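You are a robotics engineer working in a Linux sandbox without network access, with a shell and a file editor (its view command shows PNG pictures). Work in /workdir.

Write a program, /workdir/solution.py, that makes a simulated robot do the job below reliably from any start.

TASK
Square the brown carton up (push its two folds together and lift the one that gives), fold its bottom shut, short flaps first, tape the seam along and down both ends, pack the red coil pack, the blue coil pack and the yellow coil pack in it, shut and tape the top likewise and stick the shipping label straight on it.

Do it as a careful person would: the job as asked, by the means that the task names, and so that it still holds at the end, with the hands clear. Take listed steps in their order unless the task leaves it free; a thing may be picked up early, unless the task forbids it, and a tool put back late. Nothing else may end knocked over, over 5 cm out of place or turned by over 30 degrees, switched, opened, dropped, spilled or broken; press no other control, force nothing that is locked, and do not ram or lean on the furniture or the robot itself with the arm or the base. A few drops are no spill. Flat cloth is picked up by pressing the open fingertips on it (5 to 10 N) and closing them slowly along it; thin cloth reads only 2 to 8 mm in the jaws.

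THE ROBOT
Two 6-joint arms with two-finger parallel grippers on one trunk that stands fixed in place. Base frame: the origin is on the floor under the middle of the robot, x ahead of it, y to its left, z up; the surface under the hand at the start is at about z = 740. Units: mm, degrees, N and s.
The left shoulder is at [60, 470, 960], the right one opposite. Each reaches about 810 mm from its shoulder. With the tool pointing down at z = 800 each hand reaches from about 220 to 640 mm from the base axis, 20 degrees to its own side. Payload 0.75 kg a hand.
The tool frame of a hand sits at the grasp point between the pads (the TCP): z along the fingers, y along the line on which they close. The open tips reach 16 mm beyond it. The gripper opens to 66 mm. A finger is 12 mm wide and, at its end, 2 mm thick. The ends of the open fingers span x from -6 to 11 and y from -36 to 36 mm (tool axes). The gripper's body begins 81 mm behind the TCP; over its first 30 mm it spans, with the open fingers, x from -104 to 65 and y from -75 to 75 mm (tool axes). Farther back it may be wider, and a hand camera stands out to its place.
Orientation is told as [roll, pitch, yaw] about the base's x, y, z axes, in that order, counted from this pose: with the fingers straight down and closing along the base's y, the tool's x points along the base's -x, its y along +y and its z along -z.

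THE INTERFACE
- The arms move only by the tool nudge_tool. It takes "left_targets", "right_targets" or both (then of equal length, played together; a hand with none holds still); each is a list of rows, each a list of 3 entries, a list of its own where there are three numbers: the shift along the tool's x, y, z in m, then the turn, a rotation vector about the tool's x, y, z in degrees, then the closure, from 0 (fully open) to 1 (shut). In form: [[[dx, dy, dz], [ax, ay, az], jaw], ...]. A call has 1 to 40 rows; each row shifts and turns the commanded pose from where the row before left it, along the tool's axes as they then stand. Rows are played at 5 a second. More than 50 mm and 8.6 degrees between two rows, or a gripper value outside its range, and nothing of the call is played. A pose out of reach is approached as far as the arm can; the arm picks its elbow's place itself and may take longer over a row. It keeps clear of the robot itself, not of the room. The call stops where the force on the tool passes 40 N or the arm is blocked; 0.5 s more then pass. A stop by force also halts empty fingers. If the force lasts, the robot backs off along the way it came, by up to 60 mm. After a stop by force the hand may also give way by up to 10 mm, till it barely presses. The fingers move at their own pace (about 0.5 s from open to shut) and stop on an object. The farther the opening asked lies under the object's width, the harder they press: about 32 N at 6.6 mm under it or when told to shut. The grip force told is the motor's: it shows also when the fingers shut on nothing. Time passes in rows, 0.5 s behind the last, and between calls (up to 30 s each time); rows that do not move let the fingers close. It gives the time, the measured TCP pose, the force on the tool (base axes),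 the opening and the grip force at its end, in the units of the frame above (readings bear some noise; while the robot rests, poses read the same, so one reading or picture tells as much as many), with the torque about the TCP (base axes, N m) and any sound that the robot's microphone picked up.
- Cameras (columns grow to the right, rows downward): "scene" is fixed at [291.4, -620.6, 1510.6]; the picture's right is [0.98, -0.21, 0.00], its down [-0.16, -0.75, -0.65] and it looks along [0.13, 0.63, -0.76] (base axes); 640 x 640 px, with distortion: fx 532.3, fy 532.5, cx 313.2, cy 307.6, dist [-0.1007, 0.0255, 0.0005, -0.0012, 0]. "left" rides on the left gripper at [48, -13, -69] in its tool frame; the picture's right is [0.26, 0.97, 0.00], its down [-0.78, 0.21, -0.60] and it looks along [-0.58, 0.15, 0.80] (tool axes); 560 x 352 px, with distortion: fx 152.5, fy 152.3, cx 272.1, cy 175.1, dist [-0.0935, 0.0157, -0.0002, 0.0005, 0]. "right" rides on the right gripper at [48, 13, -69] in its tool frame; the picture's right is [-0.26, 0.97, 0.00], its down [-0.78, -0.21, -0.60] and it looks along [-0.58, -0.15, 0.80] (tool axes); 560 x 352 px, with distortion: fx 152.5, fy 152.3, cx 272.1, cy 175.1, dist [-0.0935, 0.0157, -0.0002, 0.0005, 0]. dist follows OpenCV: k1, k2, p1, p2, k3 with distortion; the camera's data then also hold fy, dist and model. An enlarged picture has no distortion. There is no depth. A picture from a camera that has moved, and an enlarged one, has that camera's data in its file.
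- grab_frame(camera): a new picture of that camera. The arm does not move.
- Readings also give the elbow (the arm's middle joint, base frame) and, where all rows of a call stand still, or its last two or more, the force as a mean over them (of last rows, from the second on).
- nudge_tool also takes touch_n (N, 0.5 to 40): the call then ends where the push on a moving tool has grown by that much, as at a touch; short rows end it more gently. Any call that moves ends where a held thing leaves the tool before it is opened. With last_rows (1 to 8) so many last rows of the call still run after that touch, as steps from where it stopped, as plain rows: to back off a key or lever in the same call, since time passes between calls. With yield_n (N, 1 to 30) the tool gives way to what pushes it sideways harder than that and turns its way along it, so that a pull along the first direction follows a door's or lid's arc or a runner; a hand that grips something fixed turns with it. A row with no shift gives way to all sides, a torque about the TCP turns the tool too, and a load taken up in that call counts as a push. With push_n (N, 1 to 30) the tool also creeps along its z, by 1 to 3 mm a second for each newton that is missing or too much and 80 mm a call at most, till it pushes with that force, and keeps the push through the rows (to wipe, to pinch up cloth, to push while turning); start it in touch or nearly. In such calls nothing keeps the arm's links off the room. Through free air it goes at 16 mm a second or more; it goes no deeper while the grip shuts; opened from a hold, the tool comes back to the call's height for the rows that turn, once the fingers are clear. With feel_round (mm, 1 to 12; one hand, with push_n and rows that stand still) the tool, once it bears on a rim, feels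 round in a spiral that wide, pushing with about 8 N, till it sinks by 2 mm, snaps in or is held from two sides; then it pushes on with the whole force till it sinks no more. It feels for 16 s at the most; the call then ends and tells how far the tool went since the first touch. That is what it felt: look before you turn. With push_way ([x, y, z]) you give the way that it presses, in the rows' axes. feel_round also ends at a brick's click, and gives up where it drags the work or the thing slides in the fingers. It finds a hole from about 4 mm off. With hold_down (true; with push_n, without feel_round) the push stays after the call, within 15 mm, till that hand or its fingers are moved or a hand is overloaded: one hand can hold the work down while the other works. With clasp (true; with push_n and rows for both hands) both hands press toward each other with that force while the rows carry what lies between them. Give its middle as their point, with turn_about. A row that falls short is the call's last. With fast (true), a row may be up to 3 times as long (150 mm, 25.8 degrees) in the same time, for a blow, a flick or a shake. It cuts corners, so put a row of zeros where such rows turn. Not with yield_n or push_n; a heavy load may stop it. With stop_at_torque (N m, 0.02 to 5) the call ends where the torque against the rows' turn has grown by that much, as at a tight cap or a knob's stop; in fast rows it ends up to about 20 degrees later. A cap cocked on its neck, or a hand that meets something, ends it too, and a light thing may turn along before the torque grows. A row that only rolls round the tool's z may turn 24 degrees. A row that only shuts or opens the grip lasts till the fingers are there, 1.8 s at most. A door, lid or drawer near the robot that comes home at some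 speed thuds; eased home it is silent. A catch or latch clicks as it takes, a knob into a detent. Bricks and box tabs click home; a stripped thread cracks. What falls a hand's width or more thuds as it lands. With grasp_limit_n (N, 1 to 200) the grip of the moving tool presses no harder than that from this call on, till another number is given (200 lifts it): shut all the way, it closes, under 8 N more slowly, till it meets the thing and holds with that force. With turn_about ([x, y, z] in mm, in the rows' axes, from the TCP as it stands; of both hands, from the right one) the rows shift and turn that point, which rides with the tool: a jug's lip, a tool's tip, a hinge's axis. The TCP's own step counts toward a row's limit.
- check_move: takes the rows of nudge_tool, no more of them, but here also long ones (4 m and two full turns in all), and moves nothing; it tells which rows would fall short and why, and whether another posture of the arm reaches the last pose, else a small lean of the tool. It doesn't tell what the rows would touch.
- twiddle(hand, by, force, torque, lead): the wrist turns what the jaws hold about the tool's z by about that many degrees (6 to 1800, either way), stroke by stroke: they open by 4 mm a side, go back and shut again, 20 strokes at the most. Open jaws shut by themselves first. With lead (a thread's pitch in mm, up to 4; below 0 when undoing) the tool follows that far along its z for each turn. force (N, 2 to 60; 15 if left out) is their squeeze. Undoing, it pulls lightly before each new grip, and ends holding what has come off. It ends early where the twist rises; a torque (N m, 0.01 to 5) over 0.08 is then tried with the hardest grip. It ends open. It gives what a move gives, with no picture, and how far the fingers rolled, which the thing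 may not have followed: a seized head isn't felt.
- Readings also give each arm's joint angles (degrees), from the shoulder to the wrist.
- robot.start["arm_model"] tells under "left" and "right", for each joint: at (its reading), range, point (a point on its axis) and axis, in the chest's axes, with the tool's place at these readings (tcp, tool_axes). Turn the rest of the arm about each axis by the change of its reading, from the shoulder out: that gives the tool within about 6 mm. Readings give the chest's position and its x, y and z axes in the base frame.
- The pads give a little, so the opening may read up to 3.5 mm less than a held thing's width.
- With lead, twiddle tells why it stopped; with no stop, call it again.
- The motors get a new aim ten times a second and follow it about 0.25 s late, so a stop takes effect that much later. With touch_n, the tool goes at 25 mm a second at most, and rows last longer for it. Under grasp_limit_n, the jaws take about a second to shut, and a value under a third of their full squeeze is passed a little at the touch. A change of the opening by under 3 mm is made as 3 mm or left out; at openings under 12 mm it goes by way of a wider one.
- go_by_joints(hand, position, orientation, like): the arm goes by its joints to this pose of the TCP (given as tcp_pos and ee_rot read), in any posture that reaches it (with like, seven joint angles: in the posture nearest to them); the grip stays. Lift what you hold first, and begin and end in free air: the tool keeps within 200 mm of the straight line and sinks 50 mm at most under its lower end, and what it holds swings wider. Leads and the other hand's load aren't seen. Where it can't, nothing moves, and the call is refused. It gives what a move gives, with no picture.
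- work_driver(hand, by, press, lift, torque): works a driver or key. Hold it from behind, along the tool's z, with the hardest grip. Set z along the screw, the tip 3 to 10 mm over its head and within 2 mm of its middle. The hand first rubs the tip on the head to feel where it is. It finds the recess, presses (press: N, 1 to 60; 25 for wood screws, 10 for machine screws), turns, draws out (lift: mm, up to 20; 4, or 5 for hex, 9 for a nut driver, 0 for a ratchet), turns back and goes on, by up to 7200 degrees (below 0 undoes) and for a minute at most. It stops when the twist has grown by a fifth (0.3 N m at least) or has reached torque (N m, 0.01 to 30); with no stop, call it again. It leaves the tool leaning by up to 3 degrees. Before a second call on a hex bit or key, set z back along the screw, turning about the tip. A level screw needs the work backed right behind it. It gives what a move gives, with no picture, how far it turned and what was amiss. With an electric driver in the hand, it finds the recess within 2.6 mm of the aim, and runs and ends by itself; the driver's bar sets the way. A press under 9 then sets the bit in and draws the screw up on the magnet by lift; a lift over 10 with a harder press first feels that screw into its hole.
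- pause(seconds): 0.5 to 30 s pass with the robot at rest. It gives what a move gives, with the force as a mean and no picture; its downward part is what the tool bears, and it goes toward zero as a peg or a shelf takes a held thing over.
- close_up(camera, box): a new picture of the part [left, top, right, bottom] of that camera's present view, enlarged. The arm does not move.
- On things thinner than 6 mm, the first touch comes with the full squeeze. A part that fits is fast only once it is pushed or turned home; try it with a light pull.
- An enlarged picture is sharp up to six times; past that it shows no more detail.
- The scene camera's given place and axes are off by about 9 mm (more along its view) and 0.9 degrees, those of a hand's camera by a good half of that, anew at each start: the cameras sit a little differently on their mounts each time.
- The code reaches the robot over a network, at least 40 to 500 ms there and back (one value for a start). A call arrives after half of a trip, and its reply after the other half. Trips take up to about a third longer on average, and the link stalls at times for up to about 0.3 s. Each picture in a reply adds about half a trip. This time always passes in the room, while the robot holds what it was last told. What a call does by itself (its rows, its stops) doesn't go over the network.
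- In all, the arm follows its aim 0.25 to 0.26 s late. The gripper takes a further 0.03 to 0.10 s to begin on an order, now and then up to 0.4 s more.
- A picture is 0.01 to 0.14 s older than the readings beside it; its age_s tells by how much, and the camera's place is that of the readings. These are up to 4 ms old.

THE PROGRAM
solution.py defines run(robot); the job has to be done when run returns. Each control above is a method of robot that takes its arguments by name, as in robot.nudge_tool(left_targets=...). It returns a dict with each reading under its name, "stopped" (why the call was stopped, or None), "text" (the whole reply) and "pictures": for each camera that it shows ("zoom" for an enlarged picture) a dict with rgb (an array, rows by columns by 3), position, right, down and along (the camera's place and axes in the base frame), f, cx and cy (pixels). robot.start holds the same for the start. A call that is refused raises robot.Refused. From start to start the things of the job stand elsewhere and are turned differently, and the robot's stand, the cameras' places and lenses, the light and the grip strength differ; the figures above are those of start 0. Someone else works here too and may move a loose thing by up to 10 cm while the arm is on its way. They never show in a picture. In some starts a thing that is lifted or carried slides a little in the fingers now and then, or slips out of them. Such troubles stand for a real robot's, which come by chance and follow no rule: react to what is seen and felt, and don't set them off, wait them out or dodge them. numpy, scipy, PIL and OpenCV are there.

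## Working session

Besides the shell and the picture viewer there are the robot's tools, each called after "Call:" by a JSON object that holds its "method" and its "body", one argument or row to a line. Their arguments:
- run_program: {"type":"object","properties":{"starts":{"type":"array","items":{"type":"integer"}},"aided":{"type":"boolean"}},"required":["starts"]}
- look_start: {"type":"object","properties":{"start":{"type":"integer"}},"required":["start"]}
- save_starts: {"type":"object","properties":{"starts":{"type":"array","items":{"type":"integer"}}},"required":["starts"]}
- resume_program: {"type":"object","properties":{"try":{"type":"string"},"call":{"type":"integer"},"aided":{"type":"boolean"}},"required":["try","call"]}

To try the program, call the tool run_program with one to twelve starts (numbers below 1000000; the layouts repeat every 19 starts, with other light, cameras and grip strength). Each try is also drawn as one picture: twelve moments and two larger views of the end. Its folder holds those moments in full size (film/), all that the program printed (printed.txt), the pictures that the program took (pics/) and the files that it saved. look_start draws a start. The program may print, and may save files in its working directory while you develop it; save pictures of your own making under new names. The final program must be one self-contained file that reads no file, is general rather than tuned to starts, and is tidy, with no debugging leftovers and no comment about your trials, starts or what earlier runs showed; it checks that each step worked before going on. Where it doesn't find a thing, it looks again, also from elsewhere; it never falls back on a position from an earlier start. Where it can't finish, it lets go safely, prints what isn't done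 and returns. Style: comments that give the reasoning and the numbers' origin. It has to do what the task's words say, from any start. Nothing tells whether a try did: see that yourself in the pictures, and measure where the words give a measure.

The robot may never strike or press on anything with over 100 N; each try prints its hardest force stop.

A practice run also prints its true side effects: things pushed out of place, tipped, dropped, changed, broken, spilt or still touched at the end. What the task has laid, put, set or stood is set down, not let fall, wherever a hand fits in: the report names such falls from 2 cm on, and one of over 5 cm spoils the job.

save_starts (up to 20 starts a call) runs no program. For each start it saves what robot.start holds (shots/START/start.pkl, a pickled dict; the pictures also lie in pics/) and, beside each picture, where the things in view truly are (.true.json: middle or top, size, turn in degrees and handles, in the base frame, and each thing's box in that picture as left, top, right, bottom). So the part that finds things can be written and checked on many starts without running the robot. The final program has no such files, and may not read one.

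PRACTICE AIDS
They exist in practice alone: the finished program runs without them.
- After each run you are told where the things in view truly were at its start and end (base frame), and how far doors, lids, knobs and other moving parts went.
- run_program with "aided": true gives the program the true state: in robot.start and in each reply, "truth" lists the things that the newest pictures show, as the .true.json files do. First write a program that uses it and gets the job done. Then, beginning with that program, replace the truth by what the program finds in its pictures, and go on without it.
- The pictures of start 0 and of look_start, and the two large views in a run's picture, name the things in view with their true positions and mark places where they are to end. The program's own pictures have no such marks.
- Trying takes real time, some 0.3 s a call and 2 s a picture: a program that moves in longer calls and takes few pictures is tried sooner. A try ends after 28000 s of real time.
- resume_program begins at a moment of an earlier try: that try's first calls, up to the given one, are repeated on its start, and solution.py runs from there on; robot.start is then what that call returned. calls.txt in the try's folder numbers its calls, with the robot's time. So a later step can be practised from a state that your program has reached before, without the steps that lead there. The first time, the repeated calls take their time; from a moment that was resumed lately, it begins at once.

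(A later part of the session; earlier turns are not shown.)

```bash
cd /workdir; cat parts/60_motion.py parts/75_roller.py
```

```text
# ------------------------------------------------------------------------------------ moving

# The joints are springs with friction, so each aim is led by what the joint will lag: its load over its
# stiffness (N m per radian), and its friction (degrees) in the way it last moved. The robot carries
# only 71 % of its own weight by itself, and the shoulder's friction grows with its load.
STIFFNESS = vec(200, 80, 155, 46, 107, 22)
FRICTION = vec(0.13, 0.3, 0.45, 0.2, 0.25, 0.2)
FRICTION_BY_LOAD = vec(0, 0.12, 0, 0, 0, 0)
UNCARRIED = 0.29
ROW_SHIFT, ROW_TURN, ROWS = 48, 8.4, 40        # just under what a row and a call of nudge_tool may hold
CLEAR_FIELD = 10                               # a hand camera sees freely to 20 degrees either side of this angle to the tool's z
NO_FORCE = (np.zeros(3), FINGERTIP)


class Stopped(Trouble):
    """The robot ended a move early."""


class Arm:
    """One arm's aim. Postures are those of a flawless arm, poses true ones; `joints` and `read` are readings.

    `holds` names what it carries, `load` is that thing's (weight, centre in tool axes) and `cargo` its
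    balls. `push` is the (force, point in tool axes) with which the arm is to press on the work.
    """

    def __init__(self, hand, reply):
        self.hand = hand
        self.errors = np.zeros(12)
        self.aim = np.delete(reply[f'{hand}_joint angles'], 2)
        self.lead = np.zeros(6)
        self.opening = OPEN
        self.push, self.pushing = NO_FORCE, np.zeros(3)
        self.command = None
        self.unload()
        self.take(reply)

    def unload(self):
        self.holds, self.load, self.cargo = None, (0, FINGERTIP), np.zeros((0, 4))

    def take(self, reply):
        R = Rotation.from_euler('xyz', reply[f'{self.hand}_ee_rot'], degrees=True).as_matrix() @ FINGERS_DOWN
        self.read = Pose(vec(*reply[f'{self.hand}_tcp_pos']), R)
        self.width = reply[f'{self.hand}_gripper_width']
        self.joints = nearest_posture(self.hand, *self.read[:2], np.delete(reply[f'{self.hand}_joint angles'], 2))

    @property
    def goal(self):
        return Pose(*forward(self.hand, self.aim)[:2], self.opening)

    @property
    def pose(self):
        return true_pose(self.hand, self.joints, self.errors)

    @property
    def tip(self):
        pose = self.pose
        return pose.p + pose.R @ FINGERTIP

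    @property
    def offset(self):
        """How far the fingertips are from their goal: what they touch is not quite where it was thought."""
        goal = self.goal
        return self.tip - goal.p - goal.R @ FINGERTIP

    def aim_where_it_is(self):
        self.aim, self.lead = nearest_posture(self.hand, *self.pose[:2], self.joints), np.zeros(6)
        self.push, self.pushing = NO_FORCE, np.zeros(3)

    def balls(self, opening=None):
        return np.vstack([hand_balls(self.hand, self.width if opening is None else opening), self.cargo])

    def aim_at(self, posture):
        """Take a new aim; returns the pose to tell the robot so that the arm gets there."""
        self.lead = np.clip(self.lead + (posture - self.aim) / 0.25, -1, 1)
        self.aim = posture
        chain = forward(self.hand, posture)
        own = own_weight_torques(self.hand, chain)
        extra = (joint_torques(self.hand, chain, chain.p + chain.R @ self.load[1], Z * self.load[0])
                 + joint_torques(self.hand, chain, chain.p + chain.R @ self.push[1], self.pushing))
        lag = self.lead * (FRICTION + FRICTION_BY_LOAD * np.abs(own + extra)) + np.degrees((UNCARRIED * own + extra) / STIFFNESS)
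        return Pose(*forward(self.hand, joints_for(self.hand, posture, self.errors) + lag)[:2], self.opening)


class Body:
    """The robot: its two arms, its cameras and its ears."""

    def __init__(self, robot):
        self.robot = robot
        pictures = robot.start['pictures']
        self.arms = {hand: Arm(hand, robot.start) for hand in HANDS}
        self.left, self.right = self.arms.values()
        self.errors = np.zeros(len(ERROR_SPREAD))
        self.casts = {camera: colour_cast(picture['rgb']) for camera, picture in pictures.items()}
        self.mounts = {}
        for hand, arm in self.arms.items():
            camera = camera_pose(pictures[hand])
            self.mounts[hand] = Pose(arm.read.R.T @ (camera.p - arm.read.p), arm.read.R.T @ camera.R)
        self.room = Room(pictures['scene']['position'])
        self.heard = []

    def adopt(self, errors):
        self.errors = errors
        for hand, arm in self.arms.items():
            arm.errors = errors[ARM_ERRORS[hand]]
            arm.aim_where_it_is()

    def view(self, camera, picture):
        mount, joints = camera_pose(picture), None
        if camera in HANDS:
            pose, mount = mount, self.mounts[camera]
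            R = pose.R @ mount.R.T
            joints = nearest_posture(camera, pose.p - R @ mount.p, R, self.arms[camera].joints)
        return View(camera, picture, mount, joints, self.casts[camera]).place(self.errors)

    def look(self, camera):
        return self.view(camera, self.robot.grab_frame(camera=camera)['pictures'][camera])

    def call(self, control, moving=(), **arguments):
        try:
            reply = getattr(self.robot, control)(**arguments)
        except self.robot.Refused as refusal:
            reply = {'stopped': f'refused: {refusal}'}
        else:
            for arm in self.arms.values():
                arm.take(reply)
            self.heard += [sound.strip() for line in reply['text'].splitlines() if line.startswith('heard:')
                           for sound in line[6:].split(',')]
        if reply['stopped'] or 'out of reach' in reply['text']:
            for arm in moving:
                # The robot now holds the arm where it is, so its command is known but for the joints' friction.
                arm.aim_where_it_is()
                arm.command = arm.aim_at(arm.aim)
            raise Stopped(reply['stopped'] or 'a pose was out of reach')

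    def pause(self, seconds):
        self.call('pause', seconds=seconds)

    def swing(self, arm, posture):
        """Go by the joints. This alone passes a straight wrist, and it makes the commanded pose known."""
        told = arm.aim_at(posture)
        self.call('go_by_joints', [arm], hand=arm.hand, position=told.p.tolist(),
                  orientation=Rotation.from_matrix(told.R @ FINGERS_DOWN).as_euler('xyz', degrees=True).tolist(),
                  like=np.insert(joints_for(arm.hand, posture, arm.errors), 2, 0).tolist())
        arm.command = told

    def play(self, tracks):
        """Take the arms through equally long lists of (posture, opening), a row or more for each."""
        for arm in tracks:
            if arm.command is None:
                self.swing(arm, arm.aim)
        rows = {arm: [] for arm in tracks}
        count = len(next(iter(tracks.values())))
        for i, entries in enumerate(zip(*tracks.values())):
            told = {}
            for arm, (posture, arm.opening) in zip(tracks, entries):
                # A change of push is spread over the first five rows.
                arm.pushing = arm.pushing + (arm.push[0] - arm.pushing) / max(min(count, 5) - i, 1)
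                told[arm] = arm.aim_at(posture)
            parts = max(rows_between(arm.command, pose, ROW_SHIFT, ROW_TURN) for arm, pose in told.items())
            for arm, pose in told.items():
                steps = [between(arm.command, pose, t) for t in np.linspace(0, 1, parts + 1)]
                rows[arm] += [[(a.R.T @ (b.p - a.p) / 1000).tolist(), turn_of(a.R.T @ b.R).tolist(), 1 - arm.opening / OPEN]
                              for a, b in zip(steps, steps[1:])]
                arm.command = pose
        for first in range(0, len(rows[arm]), ROWS):
            self.call('nudge_tool', tracks, **{f'{arm.hand}_targets': rows[arm][first:first + ROWS] for arm in tracks})

    def move(self, paths, step=25, turn=5.5, settle=0):
        """Straight moves of one or both hands through lists of poses, by `step` mm and `turn` degrees a row."""
        arms = [self.arms[hand] for hand in paths]
        tracks = {arm: [(arm.aim, arm.opening)] for arm in arms}
        previous = [arm.goal for arm in arms]
        for poses in zip(*paths.values()):
            parts = max(rows_between(a, b, step, turn) for a, b in zip(previous, poses))
            for track, arm, a, b in zip(tracks.values(), arms, previous, poses):
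                opening = track[-1][1] if b.opening is None else float(b.opening)
                for t in np.linspace(0, 1, parts + 1)[1:]:
                    posture = nearest_posture(arm.hand, *between(a, b, t)[:2], track[-1][0])
                    if np.abs(posture - track[-1][0]).max() > 70 or posture[2] < ELBOW_OFFSET + 8 \
                            or (np.clip(posture, *JOINT_RANGE) != posture).any():
                        raise Trouble(f'the {arm.hand} arm cannot follow its path')
                    track.append((posture, opening))
            previous = poses
        self.play({arm: track[1:] + track[-1:] * settle for arm, track in tracks.items()})

    def go(self, hand, *poses, **pace):
        self.move({hand: poses}, **pace)

    def shift(self, hand, by, **pace):
        self.go(hand, shifted(self.arms[hand].goal, by), **pace)

    def grip(self, hand, opening):
        """Open or shut the fingers; with their delay they need four rows. Returns the width they reach."""
        self.go(hand, self.arms[hand].goal._replace(opening=opening), settle=3)
        return self.arms[hand].width

    def feel_down(self, poses):
        """Lower hands through their poses, 2 mm at a time, till something stops them. Returns how far from the poses that was."""
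        found = {}
        for up in range(3, -12, -2):
            heights = {hand: self.arms[hand].tip[2] for hand in poses if hand not in found}
            self.move({hand: [shifted(poses[hand], Z * up)] for hand in heights}, settle=1)
            for hand, height in heights.items():
                arm = self.arms[hand]
                if height - arm.tip[2] < 0.7 and arm.offset[2] > 1.8:
                    found[hand] = Z * (up + arm.offset[2])
            if len(found) == len(poses):
                return found
        raise Trouble('the fingers do not find the table')

    def press_together(self, yaw, force, lift=0):
        """Have the hands press toward each other along a carton at this yaw, and upward, from their next move on."""
        for hand, arm in self.arms.items():
            arm.push = (-SIDE[hand] * heading(yaw) * force + Z * lift, FINGERTIP)

    def relax(self):
        """Have both hands stop pressing with their next move."""
        self.left.push = self.right.push = NO_FORCE

    def distance_for(self, hand, but=()):
        """Distance from the room and from the other arm, as a function of points."""
        other = self.right if hand == 'left' else self.left
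        centres, radii = arm_balls(other.hand, other.aim, other.balls())

        def distance(points):
            apart = np.sqrt(np.maximum((points ** 2).sum(-1)[..., None] - 2 * points @ centres.T + (centres ** 2).sum(1), 0))
            return np.minimum(self.room.distance(points, but), (apart - radii).min(-1))
        return distance

    def travel(self, hand, posture, opening=None):
        """A free move, round whatever is in the way; what is carried tilts by some 25 degrees at most.
        The fingers take their opening on the way."""
        arm = self.arms[hand]
        opening = arm.opening if opening is None else float(opening)
        route = find_route(hand, arm.aim, posture, arm.balls(max(opening, arm.width)), self.distance_for(hand),
                           0.45 if arm.holds else 2)
        track = []
        for a, b in zip(route, route[1:]):
            postures = np.linspace(a, b, int(np.abs((b - a) * vec(1.3, 1.3, 1.3, 1, 1, 1)).sum() / 11) + 2)
            if a[4] * b[4] < 0:
                enter, leave = np.clip((np.sign(a[4]) * vec(20, -20) - a[4]) / (b[4] - a[4]), 0, 1)
                track += [(q, opening) for q in np.linspace(a, a + (b - a) * enter, int(len(postures) * enter) + 2)]
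                self.play({arm: track})
                self.swing(arm, a + (b - a) * leave)
                track, postures = [], np.linspace(arm.aim, b, int(len(postures) * (1 - leave)) + 2)
            track += [(q, opening) for q in postures[1:]]
        self.play({arm: track + track[-1:]})

    def back_off(self, hand):
        """Let go of a flap or a handle, and draw the hand out of the work. What it carries is lifted straight up."""
        arm = self.arms[hand]
        points, radii = arm_balls(hand, arm.aim, arm.balls())
        if (self.distance_for(hand)(points) - radii).min() < CLEARANCE:
            if not arm.holds:
                self.grip(hand, min(arm.width + 24, OPEN))
                self.shift(hand, Z * 10 - arm.goal.R[:, 2] * 45, step=10)
            self.shift(hand, Z * 70, step=15)
        arm.command = None

    def approach(self, hand, poses):
        """Travel to the first of the poses, in the posture that suits all of them."""
        postures, room = room_along(hand, *stacked(poses))
        best = np.argmax(np.minimum(room, 15) - np.abs(postures[:, 0] - self.arms[hand].aim).sum(1) / 60)
        if room[best] < -20:
            raise Trouble(f'the {hand} arm does not reach the work')
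        self.travel(hand, postures[best, 0], poses[0].opening)

    def viewpoints(self, hand, target, distance, slants):
        """Postures, clear of everything, from which the hand's camera sees the target past the fingers;
        `slants` are degrees from straight down. Also the cameras' bearings."""
        grid = vec(*itertools.product(range(0, 360, 20), slants, range(0, 360, 30)))
        R = about(2, grid[:, 0]) @ about(1, grid[:, 1]) @ about(2, grid[:, 2]) @ FINGERS_DOWN
        camera = target - R[..., 2] * distance
        R = R @ about(1, CLEAR_FIELD)
        postures = inverse(hand, camera - R @ self.mounts[hand].p, R).reshape(-1, 6)
        bearings = np.tile(grid[:, 0], 2)
        usable = (room_in_joints(postures) > 8) & (np.abs(postures[:, 4]) > 25)
        postures, bearings = postures[usable], bearings[usable]
        points, radii = arm_balls(hand, postures, self.arms[hand].balls(OPEN))
        clear = (self.distance_for(hand)(points) - radii).min(1) > CLEARANCE + 5
        return postures[clear], bearings[clear]

    def look_at(self, hand, shape, distance, slants, side=None):
        """A picture of the shape from a handy viewpoint that shows most of it, if may be from the bearing `side`."""
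        points = shape.samples(60)
        for slants in (slants, range(0, 70, 11)):
            postures, bearings = self.viewpoints(hand, points.mean(0), distance, slants)
            if len(postures):
                break
        else:
            raise Trouble(f'the {hand} camera has no place to look from')
        tool = forward(hand, postures)
        seen = (points - tool.p[:, None]) @ tool.R - self.mounts[hand].p
        shown = np.abs(np.degrees(np.arctan2(-seen[..., 0], seen[..., 2])) - CLEAR_FIELD) < 20
        effort = np.abs(postures - self.arms[hand].aim).sum(1) / 10 - 100 * shown.mean(1)
        if side is not None:
            effort += np.abs(wrapped(bearings - side))
        self.travel(hand, postures[effort.argmin()])
        return self.look(hand)


def rows_between(a, b, step, turn):
    return max(1, math.ceil(max(np.linalg.norm(b.p - a.p) / step, np.linalg.norm(turn_of(a.R.T @ b.R)) / turn) - 1e-6))


def stacked(poses):
    return np.array([pose.p for pose in poses]), np.array([pose.R for pose in poses])


# ------------------------------------------------------------------------------- laying tape

PLAY = 6                                       # degrees that the gun twists in the jaws when its roller is pushed
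TWIST_PER_MM = 4.8                             # ... and by which that pries them open


class Roller:
    """Steers the held gun by its roller. Places are `way` along the seam and `up` from the carton's top.

    Tape sticks only where the roller presses, and is heard to rip off the roll every 19 mm. The force that it
    takes depends on the arm's friction, so on each wall it is raised until a rip is heard. Round the
    corners the roller goes without force; it would jump them and tear the tape.
    """

    def __init__(self, body, carton, hold, width):
        self.body, self.arm, self.carton, self.hold = body, body.right, carton, hold
        self.axes = columns(-carton.along, carton.across, Z)
        self.width, self.twisting = width, 1
        self.bias = np.zeros(3)

    @property
    def twist(self):
        return self.twisting * np.clip((self.arm.width - self.width) * TWIST_PER_MM, 0, PLAY)

    def held(self, twist):
        return gun_in_hand(*self.hold, twist)

    def axle(self, twist):
        held = self.held(twist)
        return held.p + held.R @ ROLLER

    def pose(self, way, up, lean, twist=0):
        return shifted(roller_at(self.carton, self.held(twist), way, up, lean), self.axes @ self.bias)

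    def go(self, way, up, lean, push=(0, 0), twist=0, trim=0, **pace):
        """Move, pushing (onward, down). Along the axes in `trim`, what the roller lacks is added to later moves.
        Returns what was heard."""
        before = len(self.body.heard)
        self.arm.push = (self.axes @ vec(push[0], 0, -push[1]), self.axle(0))
        self.body.go('right', self.pose(way, up, lean, twist), step=4, **pace)
        tool = self.arm.pose
        self.lack = (self.carton.point(-way, 0, TOP + up) - tool.p - tool.R @ self.axle(self.twist)) @ self.axes
        self.bias += 0.7 * self.lack * trim
        return self.body.heard[before:]

    def press(self, way, up, lean, forces, twist=None):
        """Raise the push on a wall till a rip is heard. Returns the force."""
        for force in forces:
            if 'rip' in self.go(way, up, lean, (force, 0), twist or self.twist, Y + Z, settle=3):
                break
        return force

    def climb(self):
        """Start the tape on the right end, and bring the roller up onto the top."""
        for gap in (18, 6):
            self.go(-ON_WALL - gap, TAIL, 3, trim=Y + Z)
        force = self.press(-ON_WALL, TAIL, 3, range(3, 12, 2), PLAY)
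        for up in (-29, -10):
            force = self.press(-ON_WALL, up, 3, (min(force + 1, 10), min(force + 3, 11)), PLAY) - 1
        self.go(-ON_WALL - 2, -8, 0, settle=3)
        self.go(-ON_WALL + 2, ON_TOP, -3, trim=Y)
        self.go(-END + 8, ON_TOP + 3, -8, trim=X + Y)
        self.go(-END + 13, ON_TOP, -8, (0, 2), settle=1)
        self.go(-END + 18, ON_TOP, -9, (1, 6), 2, settle=2)

    def finish(self):
        """Roll on to the left end and down it, the handle leading ever more, then raise the handle till the blade cuts."""
        for way, lean in ((25, -30), (70, -38), (82, -40)):
            self.go(way, ON_TOP, lean, (2, 7), PLAY, X + Y)
        # The top's last rip comes 19 mm before its end, and tells better than the readings how far the roller is.
        for way in range(88, 113, 4):
            if 'rip' in self.go(way, ON_TOP, -42, (2, 7), PLAY, Y) and way > 88:
                break
        self.go(way + 3, ON_TOP, -42, (2, 7), PLAY, Y)
        self.go(END - 14, ON_TOP + 2, -55)
        self.twisting = -1
        self.go(ON_WALL - 2, ON_TOP, STEEP)
        self.go(ON_WALL + 6, -6, STEEP, trim=X + Y + Z)
        force = self.press(ON_WALL, -6, STEEP, range(0, -19, -3))
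        for up in (-28, TAIL):
            self.go(ON_WALL, up, STEEP, (force - 2, 0), -PLAY, Y)
        for lean in range(-48, -17, 6):
            if 'snap' in self.go(ON_WALL, TAIL, lean, (force, 0), -PLAY, turn=2, settle=1):
                break
        self.go(ON_WALL + 37, TAIL + 10, -40)
```

```bash
cd /workdir; cat parts/30_shapes.py parts/50_room.py
```

```text
# -------------------------------------------------------------------------------- the things

# The carton's measures: hinge to hinge 220 x 150, board 4 thick and outside the hinges. The long
# flaps hinge 50.5 from the middle, the short ones a board's thickness nearer; all are 76 long.
LENGTH, WIDTH, BOARD, FLAP = 220.0, 150.0, 4.0, 76.0
LONG_HINGE, SHORT_HINGE = 50.5, 46.5
END = LENGTH / 2 + BOARD                       # from the middle to an end wall's outer face
TOP = LONG_HINGE + BOARD / 2                   # ... and to the outer face of shut flaps
# Heights of the middle: lying on a long wall, standing on open flaps, standing on shut ones.
LYING, ON_FLAPS, UPRIGHT = TABLE + WIDTH / 2 + BOARD, TABLE + LONG_HINGE + FLAP, TABLE + TOP
SPREAD, SHUT = (0, 0, 0, 0), (90, 90, 90, 90)


@dataclass
class Carton:
    """The carton: `along` points from its left end to its right one, `across` away from the robot.

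    `flaps` are the angles, inward from their walls' planes, of the left, right, near and far flap on
    top; `other_flaps` those underneath. A lying carton is the standing one tipped toward the robot.
    `wall` is the angle between the lower long wall and the end walls: 2 when flat, 90 when square.
    """
    x: float
    y: float
    yaw: float
    lying: bool = True
    wall: float = 90
    flaps: tuple = SPREAD
    other_flaps: tuple = SPREAD

    @property
    def centre(self):
        if self.lying:
            return vec(self.x, self.y, TABLE + BOARD + WIDTH / 2 * sin(self.wall))
        return vec(self.x, self.y, UPRIGHT if self.other_flaps == SHUT else ON_FLAPS)

    @property
    def along(self):
        return heading(self.yaw)

    @property
    def across(self):
        return heading(self.yaw + 90)

    def point(self, along, across, up):
        return self.centre + self.along * along + self.across * across + Z * up

    def moved(self, x, y, yaw):
        return replace(self, x=x, y=y, yaw=yaw)

    def bulk(self):
        return self.shape()

    def shape(self):
        slant = heading(self.wall)
        walls = ((-X * LENGTH / 2, slant, leftward(slant), WIDTH, SHORT_HINGE),
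                 (X * LENGTH / 2, slant, -leftward(slant), WIDTH, SHORT_HINGE),
                 (-slant * WIDTH / 2, X, -Y, LENGTH, LONG_HINGE),
                 (slant * WIDTH / 2, X, Y, LENGTH, LONG_HINGE))
        boxes = []
        for (inner, run, out, length, hinge), upper, lower in zip(walls, self.flaps, self.other_flaps):
            middle = inner + out * BOARD / 2
            boxes.append((middle, columns(run, out, Z), (length + BOARD * sin(self.wall), BOARD, 2 * hinge)))
            for end, angle in ((Z, upper), (-Z, lower)):
                way, face = end * cos(angle) - out * sin(angle), out * cos(angle) + end * sin(angle)
                boxes.append((middle + end * hinge + way * FLAP / 2, columns(run, face, way), (length - 4, BOARD, FLAP)))
        return Boxes(boxes).placed(self.centre, about(2, self.yaw) @ about(0, 90 * self.lying))


def block(x, y, z, size):
    return Boxes([(vec(x, y, z), np.eye(3), size)])


def disc(x, y, z, radius, thickness):
    """Eight boxes turned about z make a 16-sided disc."""
    size = (2 * radius * 0.99, 2 * radius * 0.197, thickness)
    return Boxes((vec(x, y, z), about(2, 22.5 * i), size) for i in range(8))


@dataclass
class Thing:
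    """A rigid thing on the table: `form` is the part that it is known by, `body` all that must not
    be hit, and `z` the height of its own origin."""
    form: Boxes
    body: Boxes
    z: float
    x: float = 0
    y: float = 0
    yaw: float = 0

    @property
    def centre(self):
        return vec(self.x, self.y, self.z)

    @property
    def axes(self):
        return about(2, self.yaw)

    def moved(self, x, y, yaw):
        return replace(self, x=x, y=y, yaw=yaw)

    def shape(self):
        return self.form.placed(self.centre, self.axes)

    def bulk(self):
        return self.body.placed(self.centre, self.axes)


# The tape gun in its own axes: x from the handle to the nose, y toward the blade, z along the roll's axis.
GUN_HANDLE = block(-86.5, -17, 0, (128, 19, 31))
GUN_HUB = disc(36.5, 9.5, 25.5, 37.7, 2)
GUN_ROLL = disc(36.5, 9.5, 1, 55, 50)
ROLLER, ROLLER_RADIUS = vec(137.6, -46, 0), 14
GUN_WEIGHT, GUN_BALANCE = 4.5, vec(25, 5, 0)
GUN = Thing(GUN_HANDLE + GUN_HUB,
            GUN_HANDLE + GUN_ROLL + block(115, -30, 0, (75, 62, 56)) + block(20, -15, -27, (130, 70, 4)), TABLE + 29)

# The gun is taken 76 mm behind its middle. Its weight swings it down between the pads; it is let swing
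# to 72 degrees, where it lies nearly in line with the hand and the jaws bear the roller's push best.
GUN_HOLD, GUN_SWING = vec(-76, -18, -4), 72


def gun_in_hand(swing, along=0, twist=0):
    """The gun's pose in tool axes. It swings and twists about the fingertips."""
    R = columns(vec(cos(swing), 0, sin(swing)), -Y, vec(sin(swing), 0, -cos(swing))) @ about(2, twist)
    return Pose(vec(2, 0, 12) - R @ (GUN_HOLD + X * along), R)


# Packs, tray and label have their x along a pack's or the label's length. The label overhangs its feeder by 30.
COLOURS = ('red', 'blue', 'yellow')
PACK_SIZE, STICKER_SIZE, PACK_WEIGHT = (104, 54, 44), (88, 46, 0.6), 1.5
PACK = Thing(block(0, 0, 22, STICKER_SIZE), block(0, 0, 0, PACK_SIZE), TABLE + 26)
TRAY = Thing(*[block(0, 0, 0, (150, 270, 14))] * 2, TABLE + 7)
LABEL_LENGTH, LABEL_WIDTH = 114, 76
LABEL_SHEET = block(0, 0, 0, (LABEL_LENGTH, LABEL_WIDTH, 0.6))
LABEL = Thing(LABEL_SHEET, LABEL_SHEET + block(32, 0, -38, (122, 120, 74)), TABLE + 75)
PLATFORM = block(-110, 0, 417, (600, 1600, 832))

# ----------------------------------------------------------------------------- keeping clear

CELL = 10
GRID = np.stack(np.meshgrid(np.arange(120, 1000, CELL), np.arange(-1000, 800, CELL), [TABLE], indexing='ij'), -1)[:, :, 0]
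CLUTTER_TOP = TABLE + 160                      # heaps of cloth stand up to 145 high
CLEARANCE = 25                                 # kept on free moves: several times the arm's lag and sag


def on_grid(values, points):
    cells = np.moveaxis((points[..., :2] - GRID[0, 0, :2]) / CELL, -1, 0)
    return ndimage.map_coordinates(values, cells, order=1, mode='nearest')


def signed_distance(region):
    """Distance from a region of the grid, below 0 within it."""
    if not region.any():
        return np.full(region.shape, 1e3)
    outside, inside = ndimage.distance_transform_edt(~region), ndimage.distance_transform_edt(region)
    return np.where(region, 0.5 - inside, outside - 0.5) * CELL


class Room:
    """What the arms must not meet: the table, the robot, the things of the job by name, and clutter,
    which is whatever else hides the table. Until the table is mapped, all of it counts as cluttered."""

    def __init__(self, scene_camera):
        self.fixed = PLATFORM + block(*scene_camera, (160, 160, 160))
        for shoulder in SHOULDER.values():
            self.fixed += block(*shoulder - Z * 60, (190, 190, 240))
        self.things = {}
        self.from_clutter = np.full(GRID.shape[:2], -1e3)
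        self.from_table = np.full(GRID.shape[:2], -1e3)

    def supposing(self, name, thing):
        """The room as it would be with a thing elsewhere."""
        room = copy.copy(self)
        room.things = {**self.things, name: thing.bulk()}
        return room

    def map_table(self, views):
        green = np.any([view.read(ndimage.binary_erosion(view.mask('table')), GRID) for view in views], 0)
        green = ndimage.binary_opening(green)
        table = cv2.fillConvexPoly(np.zeros(green.shape, np.uint8), cv2.convexHull(cv2.findNonZero(np.uint8(green))), 1) > 0
        # Known things hide a little more than they stand on, and slivers along the edge are no clutter.
        known = sum(self.things.values(), Boxes()).distance(GRID) < 35
        self.from_clutter = signed_distance(ndimage.binary_opening(table & ~green & ~known, iterations=2))
        self.from_table = signed_distance(table)

    def on_bare_table(self, origin, rays):
        """Which lines of sight end well inside the table's edge and pass the other things by. The floor,
        the tape roll and a pack's shaded side all have nearly the carton's colour."""
        ends = origin + rays * (TABLE - origin[2]) / np.minimum(rays[:, 2:], -1e-3)
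        others = sum((shape for name, shape in self.things.items() if name != 'carton'), Boxes())
        return (on_grid(self.from_table, ends) < -15) & (others.miss(origin, rays) > 10)

    def above_table(self, points, but=()):
        """Distance of points from all that stands on or by the table, but the named things."""
        shapes = sum((shape for name, shape in self.things.items() if name not in but), self.fixed)
        aside, above = on_grid(self.from_clutter, points), points[..., 2] - CLUTTER_TOP
        clutter = np.hypot(np.maximum(aside, 0), np.maximum(above, 0)) + np.minimum(np.maximum(aside, above), 0)
        return np.minimum(shapes.distance(points), clutter)

    def distance(self, points, but=()):
        return np.minimum(self.above_table(points, but), points[..., 2] - TABLE)


def find_route(hand, start, goal, tool_balls, distance, sway=2):
    """Postures that lead from start to goal, joined by straight moves of the joints, clear of
    everything by CLEARANCE; near the two ends only by as much as those allow. The upward direction
    in tool axes strays from those at the ends by `sway`, or by more where there is no such way.

    Shortest paths are tried through a net of postures above and between the ends, and only the
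    links on such a path are checked.
    """
    ends = np.stack([start, goal])
    end_points, radii = arm_balls(hand, ends, tool_balls)
    end_room, end_ups = distance(end_points) - radii, forward(hand, ends).R[:, 2]

    def clear(postures):
        points, ups = arm_balls(hand, postures, tool_balls)[0], forward(hand, postures).R[:, 2]
        allowed = (end_room[:, None] - 3 + 0.15 / scatter ** 2 * np.linalg.norm(points - end_points[:, None], axis=-1)).min(0)
        return ((distance(points) - radii >= np.minimum(allowed, CLEARANCE)).all(1) & (points[..., 2].max(1) < 1420)
                & (np.abs(ups - np.clip(ups, end_ups.min(0), end_ups.max(0))).max(1) < sway * scatter))

    raised = [nearest_posture(hand, p + Z * up - R[:, 2] * back, R, q) for q in ends for p, R in [forward(hand, q)[:2]]
              for up, back in ((0, 0), (50, 0), (110, 0), (180, 0), (20, 50), (80, 60))]
    rng = np.random.default_rng(0)
    for scatter in (1, 1.6, 2.4):
        blends = start + rng.random((200, 1)) * (goal - start)
        nodes = np.vstack([raised, blends + rng.normal(vec(0, -8, -5, 0, 0, 0), vec(10, 12, 12, 15, 15, 15) * scatter, (200, 6))])
        # The robot may refuse to pass a straight wrist while other joints move, so that is done between twin postures.
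        twins = [np.where(np.arange(6) == 4, bend, nodes[:90]) for bend in (-23, 23) if start[4] * goal[4] < 0]
        nodes = np.vstack([nodes, *twins])
        nodes = np.vstack([ends, nodes[clear(nodes) & (room_in_joints(nodes) > 3) & (np.abs(nodes[:, 4]) > 22)]])
        gaps = (nodes[:, None] - nodes) * vec(1, 1, 1, 0.6, 0.6, 0.4)
        costs = np.linalg.norm(gaps, axis=-1) + 8
        costs[(np.outer(nodes[:, 4], nodes[:, 4]) < 0) & (np.abs(np.delete(gaps, 4, -1)).max(-1) > 0.1)] = 0
        checked = set()
        for _ in range(400):
            before = dijkstra(costs, indices=0, return_predecessors=True)[1]
            path = [1]
            while path[-1] > 0:
                path.append(before[path[-1]])
            if path[-1] < 0:
                break
            for a, b in zip(path, path[1:]):
                if (a, b) not in checked and not clear(np.linspace(nodes[a], nodes[b], int(costs[a, b] / 2))).all():
                    costs[a, b] = costs[b, a] = 0
                    break
                checked.add((a, b))
            else:
                return nodes[path[::-1]]
    raise Trouble(f'no clear way for the {hand} arm')


def room_along(hand, p, R):
    """For runs of poses (along the last axis but the vector's), each of the two postures and the
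    degrees it has to spare: from the joints' limits, and from a straight wrist, which cannot be steered."""
    postures = inverse(hand, p, R)
    room = np.minimum(room_in_joints(postures), np.abs(postures[..., 4]) - 5).min(-1)
    jumps = np.abs(np.diff(postures, axis=-2)).max((-1, -2), initial=0)
    return postures, np.where(jumps < 130, room, -90)
```

```bash
cd /workdir; cat parts/40_seeing.py
```

```text
# ------------------------------------------------------------------------------------ seeing

# Colours as ranges of ln(red / green) and ln(blue / green), which light and shade leave alone.
# A camera's cast is taken out by bringing the table to TABLE_HUE.
TABLE_HUE = vec(-0.49, -0.12)
HUES = {'table': ((-0.80, -0.27), (-0.30, 0.06)), 'card': ((0.07, 0.38), (-0.62, -0.20)),
        'red': ((0.58, 3.0), (-0.55, 0.35)), 'blue': ((-1.6, -0.12), (0.16, 1.5)),
        'yellow': ((-0.05, 0.30), (-3.0, -0.66)), 'orange': ((0.27, 0.75), (-3.0, -0.56)),
        'grey': ((-0.14, 0.14), (-0.17, 0.14))}
RIM_HUES = {'red': (1, -0.1), 'blue': (-0.7, 0.7), 'yellow': (0.1, -1)}
# Brightness, with the table's as 1. The black robot takes on the hue of what is near it, so the dark is
# left out; white paper is told from the grey tray by being bright, though less so in a hand's shadow.
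DARK, BRIGHT = 0.42, (1.3, 0.85)

# What is wrong with the robot's own figures: twelve errors of each arm (see true_pose), then shift and
# turn of each camera. The spreads follow the robot's description; the wrists carry most of its 2 to 6 degrees.
ARM_ERRORS = {'left': slice(0, 12), 'right': slice(12, 24)}
CAMERA_ERRORS = {'left': slice(24, 30), 'right': slice(30, 36), 'scene': slice(36, 42)}
ERROR_SPREAD = vec(*[0.3, 0.3, 0.3, 3, 3, 3, 4, 4, 4, 0.4, 0.4, 0.4] * 2, *[6, 6, 6, 0.5, 0.5, 0.5] * 2,
                   12, 12, 12, 0.9, 0.9, 0.9)


def hues_of(rgb):
    logs = np.log(cv2.GaussianBlur(rgb.astype(np.float32), (0, 0), 0.8) + 3)
    return logs[..., [0, 2]] - logs[..., 1:2]


def colour_cast(rgb):
    """How far this camera shows the green table from TABLE_HUE."""
    hues = hues_of(rgb)
    green = (hues[..., 0] < -0.25) & (np.abs(hues[..., 1] + 0.14) < 0.24) & (rgb[..., 1] > 45)
    return np.median(hues[green], 0) - TABLE_HUE if green.sum() > 500 else np.zeros(2)


def camera_pose(picture):
    u, _, vt = np.linalg.svd(columns(*(vec(*picture[k]) for k in ('right', 'down', 'along'))))
    return Pose(vec(*picture['position']), u @ vt)


class View:
    """A picture and the camera that took it. `mount` is the camera's pose on the tool, whose arm's
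    joints read `joints`; the scene camera has none and is mounted in the room."""

    def __init__(self, camera, picture, mount, joints, cast):
        self.camera, self.mount, self.joints = camera, mount, joints
        self.rgb = picture['rgb']
        self.hues = hues_of(self.rgb) - cast
        self.lit = np.ones(self.rgb.shape[:2], bool)
        light = cv2.GaussianBlur(self.rgb.max(2), (0, 0), 0.8)
        table = light[self.mask('table')]
        self.light = light / (np.median(table) if len(table) > 500 else 90)
        self.lit = self.light > DARK
        self.lens = vec([picture['f'], 0, picture['cx']], [0, picture.get('fy', picture['f']), picture['cy']], [0, 0, 1])
        self.distortion = vec(*picture.get('dist', [0] * 5))
        self.tool = self.origin = self.axes = None

    def place(self, errors):
        self.tool = Pose(np.zeros(3), np.eye(3))
        if self.joints is not None:
            self.tool = true_pose(self.camera, self.joints, errors[ARM_ERRORS[self.camera]])
        error = errors[CAMERA_ERRORS[self.camera]]
        self.origin = self.tool.p + self.tool.R @ (self.mount.p + error[:3])
        self.axes = self.tool.R @ turned(error[3:]) @ self.mount.R
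        return self

    def mask(self, *colours):
        found = np.zeros_like(self.lit)
        for colour in colours:
            low, high = np.transpose(HUES[colour])
            found |= ((self.hues > low) & (self.hues < high)).all(2)
        return found & self.lit

    def pixels(self, points):
        """Where points show; those behind the camera or far off its axis land outside the picture."""
        local = (points - self.origin) @ self.axes
        xy = local[..., :2] / np.maximum(local[..., 2:], 1e-3)
        r2 = (xy * xy).sum(-1, keepdims=True)
        k1, k2 = self.distortion[:2]
        return np.where(r2 < 9, xy * (1 + r2 * (k1 + r2 * k2)) * self.lens.diagonal()[:2] + self.lens[:2, 2], -9)

    def read(self, image, points):
        """The values of `image` where the points show, 0 outside the picture."""
        u, v = np.moveaxis(np.rint(self.pixels(points)).astype(int), -1, 0)
        return np.pad(image, 1)[np.clip(v + 1, 0, image.shape[0] + 1), np.clip(u + 1, 0, image.shape[1] + 1)]

    def sights(self, pixels):
        """Lines of sight through pixels, in the camera's axes."""
        xy = cv2.undistortPointsIter(pixels.reshape(-1, 1, 2), self.lens, self.distortion, None, None,
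                                     (cv2.TERM_CRITERIA_COUNT, 30, 0)) if pixels.size else pixels
        return unit(np.concatenate([xy.reshape(pixels.shape), np.ones(pixels.shape[:-1] + (1,))], -1))

    def papers(self, z, area):
        """A mask for each patch of white paper, print and all, that would have about this area at height z."""
        pale = (np.abs(self.hues) < 0.28).all(2)
        for white in (pale & (self.light > least) for least in BRIGHT):
            for contour in cv2.findContours(np.uint8(white), cv2.RETR_CCOMP, cv2.CHAIN_APPROX_NONE)[0]:
                if len(contour) > 30 and cv2.contourArea(contour, oriented=True) < 0:
                    sights = self.sights(contour[:, 0].astype(float)) @ self.axes.T
                    border = np.float32(sights[:, :2] * (z - self.origin[2]) / np.minimum(sights[:, 2:], -1e-3))
                    hull = cv2.contourArea(cv2.convexHull(border))
                    if 0.3 < hull / area < 1.4 and cv2.contourArea(border) > 0.6 * hull:
                        yield cv2.drawContours(np.zeros(white.shape, np.uint8), [contour], 0, 1, cv2.FILLED) > 0

    def outline(self, inside, outside, near, margin, trusted=None):
        """The border between two masks, within `margin` of the shape `near`, where trusted(origin, rays)."""
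        inside = cv2.morphologyEx(inside.astype(np.uint8), cv2.MORPH_OPEN, np.ones((3, 3)))
        contours = cv2.findContours(inside, cv2.RETR_LIST, cv2.CHAIN_APPROX_NONE)[0]
        points = np.concatenate([np.zeros((0, 2), int), *(c[:, 0] for c in contours)])
        smooth = cv2.GaussianBlur(inside.astype(np.float32), (0, 0), 1.8)
        outward = unit(1e-9 - columns(*(g[points[:, 1], points[:, 0]] for g in np.gradient(smooth)[::-1])))
        steps = np.arange(-2.5, 4.01, 0.5)
        probes = np.moveaxis(points[:, None] + outward[:, None] * steps[:, None], -1, 0)[::-1]
        keep = (ndimage.map_coordinates(inside, probes[..., 1], order=0) > 0) \
            & (ndimage.map_coordinates(outside.astype(np.uint8), probes[..., -1], order=0) > 0)
        points, outward, probes = points[keep].astype(float), outward[keep], probes[:, keep]
        # Summing the inner colour's share across the border places it to a fraction of a pixel.
        colours = columns(*(ndimage.map_coordinates(self.rgb[..., c].astype(float), probes, order=1) for c in range(3)))
        contrast = colours[:, :1] - colours[:, -1:]
        share = np.clip(((colours - colours[:, -1:]) * contrast).sum(2) / ((contrast ** 2).sum(2) + 1), 0, 1)
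        points += outward * (steps[0] - 0.25 + 0.5 * share.sum(1, keepdims=True))
        sights = self.sights(np.stack([points, points + outward]))
        rays = sights[0] @ self.axes.T
        close = np.flatnonzero((np.abs(near.miss(self.origin, rays)) < margin) & (trusted(self.origin, rays) if trusted else True))
        pixel = np.linalg.norm(near.centres.mean(0) - self.origin) / self.lens[0, 0]
        return Outline(self, sights[:, close[::len(close) // 250 + 1]], math.hypot(pixel, 2))


# `sights` holds a line through each border point and one a pixel farther out; `noise` is in mm.
Outline = namedtuple('Outline', 'view sights noise')
Fit = namedtuple('Fit', 'values doubt support')


def misses(shape, outlines, which=0):
    origins = np.concatenate([np.broadcast_to(o.view.origin, o.sights[0].shape) for o in outlines])
    return shape.miss(origins, np.concatenate([o.sights[which] @ o.view.axes.T for o in outlines]))


def fit_outlines(shapes_for, guess, spread, groups, reach):
    """The values for which the shapes' outlines lie on the ones seen.

    shapes_for(values) gives one shape for each group of outlines. Border points count only within a
    band that narrows from `reach` to 3 mm, and only if their outer side faces away from the shape.
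    Returns the values, their standard deviations and the number of border points that agree.
    """
    def residuals(values, which=0):
        return np.concatenate([misses(s, g, which) for s, g in zip(shapes_for(values), groups)])

    guess, spread = vec(*guess), vec(*spread)
    noise = np.concatenate([np.full(o.sights.shape[1], o.noise) for group in groups for o in group])
    values = guess.copy()
    for band in np.r_[reach, np.geomspace(reach, 3, 9), 3]:
        r = residuals(values)
        weights = (residuals(values, 1) > r + 0.05) * np.clip(1 - (r / band) ** 2, 0, 1) / np.hypot(noise, band / 2)
        slopes = columns(*((residuals(values + step) - r) / 0.05 * weights for step in np.eye(len(values)) * 0.05))
        normal = slopes.T @ slopes + np.diag(spread ** -2)
        values = values - np.linalg.solve(normal, slopes.T @ (r * weights) + (values - guess) / spread ** 2)
    residuals(values)
    return Fit(values, np.sqrt(np.linalg.inv(normal).diagonal()), int((weights > 0).sum()))


def search(thing, views, scores, span, turn):
    """Move the thing, by up to `span` mm and `turn` degrees, to where it covers the best of the
    views' score pictures. Returns it and the mean score, summed over the views."""
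    points = thing.moved(0, 0, 0).shape().samples(20)
    points = points[::len(points) // 90 + 1]
    size = np.linalg.norm(points[:, :2], axis=1).max()
    step = min(max(span / 8, 4), size / 4)
    while True:
        shifts = np.arange(-span, span + 1, step)
        places = np.array(list(itertools.product(thing.x + shifts, thing.y + shifts, [0])))
        best = []
        for yaw in thing.yaw + np.linspace(-turn, turn, 2 * math.ceil(math.radians(turn) * size / step / 1.5) + 1):
            trial = places[:, None] + points @ about(2, yaw).T
            total = sum(view.read(score, trial).mean(1) for view, score in zip(views, scores))
            best.append((total.max(), *places[total.argmax(), :2], yaw))
        value, *pose = max(best)
        thing = thing.moved(*pose)
        if step <= 4:
            return thing, value
        span, turn, step = 1.5 * step, min(turn, math.degrees(1.5 * step / size)), max(step / 3, 4)


def carton_masks(view):
    """The carton's pixels, and those against which its outline is to be trusted. So for all things."""
    return view.mask('card', 'orange'), view.mask('table')


def gun_masks(view):
    return view.mask('red'), view.mask('table', 'orange', 'card', 'grey')


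def tray_masks(view):
    return view.mask('grey', 'red', 'blue', 'yellow'), view.mask('table')


def label_masks(view, z=LABEL.z):
    paper = np.any([np.zeros_like(view.lit), *view.papers(z, LABEL_LENGTH * LABEL_WIDTH)], 0)
    return paper, ~paper


def pack_masks(view, colour, z=PACK.z + PACK_SIZE[2] / 2):
    """A pack is known by the white sticker on its top and the rim of its own colour round that.
    The rim is thin and the sticker's glare pales it, so only the direction of its hue counts."""
    along = view.hues @ unit(vec(*RIM_HUES[colour]))
    tinted = along > np.maximum(0.8 * np.linalg.norm(view.hues, axis=2), 0.14)
    stickers = [patch for patch in view.papers(z, np.prod(STICKER_SIZE[:2]))
                if tinted[ndimage.binary_dilation(patch, iterations=2) & ~patch].mean() > 0.35]
    inside = np.any([np.zeros_like(tinted), *stickers], 0)
    return inside, view.lit & ~inside


def find(thing, views, masks, span, turn):
    """The thing where the views show it, within `span` mm and `turn` degrees of where it was; else None."""
    masks = [masks(view) for view in views]
    scores = [inside - 1.5 * view.mask('table') for view, (inside, _) in zip(views, masks)]
    thing, score = search(thing, views, scores, span, turn)
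    if score < 0.25:
        return None
    outlines = [view.outline(*pair, thing.shape(), 25) for view, pair in zip(views, masks)]
    fit = fit_outlines(lambda values: [thing.moved(*values).shape()], (thing.x, thing.y, thing.yaw), (15, 15, 10), [outlines], 18)
    return thing.moved(*fit.values) if fit.support > 40 and fit.doubt.max() < 2 else None


def find_carton(carton, views, room, span=0):
    """The carton as the views show it, and the share of its outline that this explains. It is sought within
    `span` mm of where it was expected; each hinge is first tried through its range."""
    def carton_for(values):
        return replace(carton.moved(*values[:3]), wall=max(values[3], 2), flaps=tuple(values[4:]) or carton.flaps)

    def misfit(values):
        return np.minimum(np.abs(misses(carton_for(values).shape(), outlines)), 10).sum() + np.abs(values - guess).sum() / 2

    masks = [carton_masks(view) for view in views]
    if span:
        carton = search(carton, views, [inside - 2.0 * outside for inside, outside in masks], span, span / 3)[0]
    outlines = [view.outline(*pair, carton.shape(), 60, room.on_bare_table) for view, pair in zip(views, masks)]
    count = sum(o.sights.shape[1] for o in outlines)
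    if count < 60:
        return carton, 0
    flaps = () if carton.lying else carton.flaps
    values = guess = vec(carton.x, carton.y, carton.yaw, carton.wall, *flaps)
    for reach in (25, 10):
        for i, angles in enumerate([range(2, 125, 6)] + [range(0, 95, 6)] * len(flaps), 3):
            trials = [values] + [np.r_[values[:i], angle, values[i + 1:]] for angle in angles]
            values = min(trials, key=misfit)
        fit = fit_outlines(lambda v: [carton_for(v).shape()], values, [15, 15, 8, 8] + [8] * len(flaps), [outlines], reach)
        values = fit.values
    return carton_for(values), fit.support / count


def is_taped(carton, views):
    """Whether the flaps are shut, and no spot of the seam or of the ends below it shows as bare board.
    Tape is 0.25 to 0.6 more orange than the board beside it; glare can hide that, but not from all sides."""
    spots = [(along, TOP, Z) for along in range(-100, 101, 20)]
    spots += [(side * END, TOP - down, side * carton.along) for side in (-1, 1) for down in (12, 28)]
    for along, up, normal in spots:
        points = np.array([carton.point(along, across, up) for across in (0, -48, 48)])
        tints = [view.read(view.hues[..., 0] - view.hues[..., 1], points) for view in views
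                 if unit(view.origin - points[0]) @ normal > 0.2]
        if tints and 0.3 < max(tint[0] for tint in tints) and max(tint[0] - tint[1:].max() for tint in tints) < 0.1:
            return False
    return min(carton.flaps[2:]) > 62


def find_held_gun(view):
    """The gun's swing in the right hand and how far it has slid along, as that hand's camera shows; None if it shows no gun."""
    def form_for(values):
        return GUN.form.placed(*gun_in_hand(*values)[:2]).placed(*view.tool[:2])

    def overlap(values):
        covered = form_for(values).miss(view.origin, rays) < 0
        return (covered & red[rows, cols]).sum() / (covered | red[rows, cols]).sum()

    # The hub is dull in the shade, so here all counts as red that is redder than board and tape.
    red = view.lit & (view.hues @ vec(1, 0.8) > 0.11)
    rows, cols = np.multiply(np.nonzero(view.lit[::4, ::4]), 4)
    rays = view.sights(np.c_[cols, rows].astype(float)) @ view.axes.T
    swing = max(range(24, 92, 3), key=lambda swing: overlap([swing]))
    guess = max(itertools.product(range(swing - 6, swing + 7, 2), range(-16, 17, 8)), key=overlap)
    if overlap(guess) < 0.5:
        return None
    outline = view.outline(red, view.lit & ~red, form_for(guess), 12)
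    return tuple(fit_outlines(lambda values: [form_for(values)], (*guess, 0), (4, 5, 3), [[outline]], 8).values[:2])


def calibrate(views, carton):
    """The robot's errors and the flat carton's place that make all views of it agree."""
    def shapes_for(values):
        for view in views:
            view.place(values[3:])
        return [carton.moved(*values[:3]).shape()]

    outlines = [v.outline(v.mask('card'), v.mask('table'), carton.shape(), 60) for v in views]
    fit = fit_outlines(shapes_for, [carton.x, carton.y, carton.yaw, *ERROR_SPREAD * 0], [50, 50, 10, *ERROR_SPREAD],
                       [outlines], 45)
    carton = carton.moved(*fit.values[:3])
    agreement = [np.sum(np.abs(misses(carton.shape(), [o])) < 2) for o in outlines]
    return fit.values[3:], carton, agreement
```

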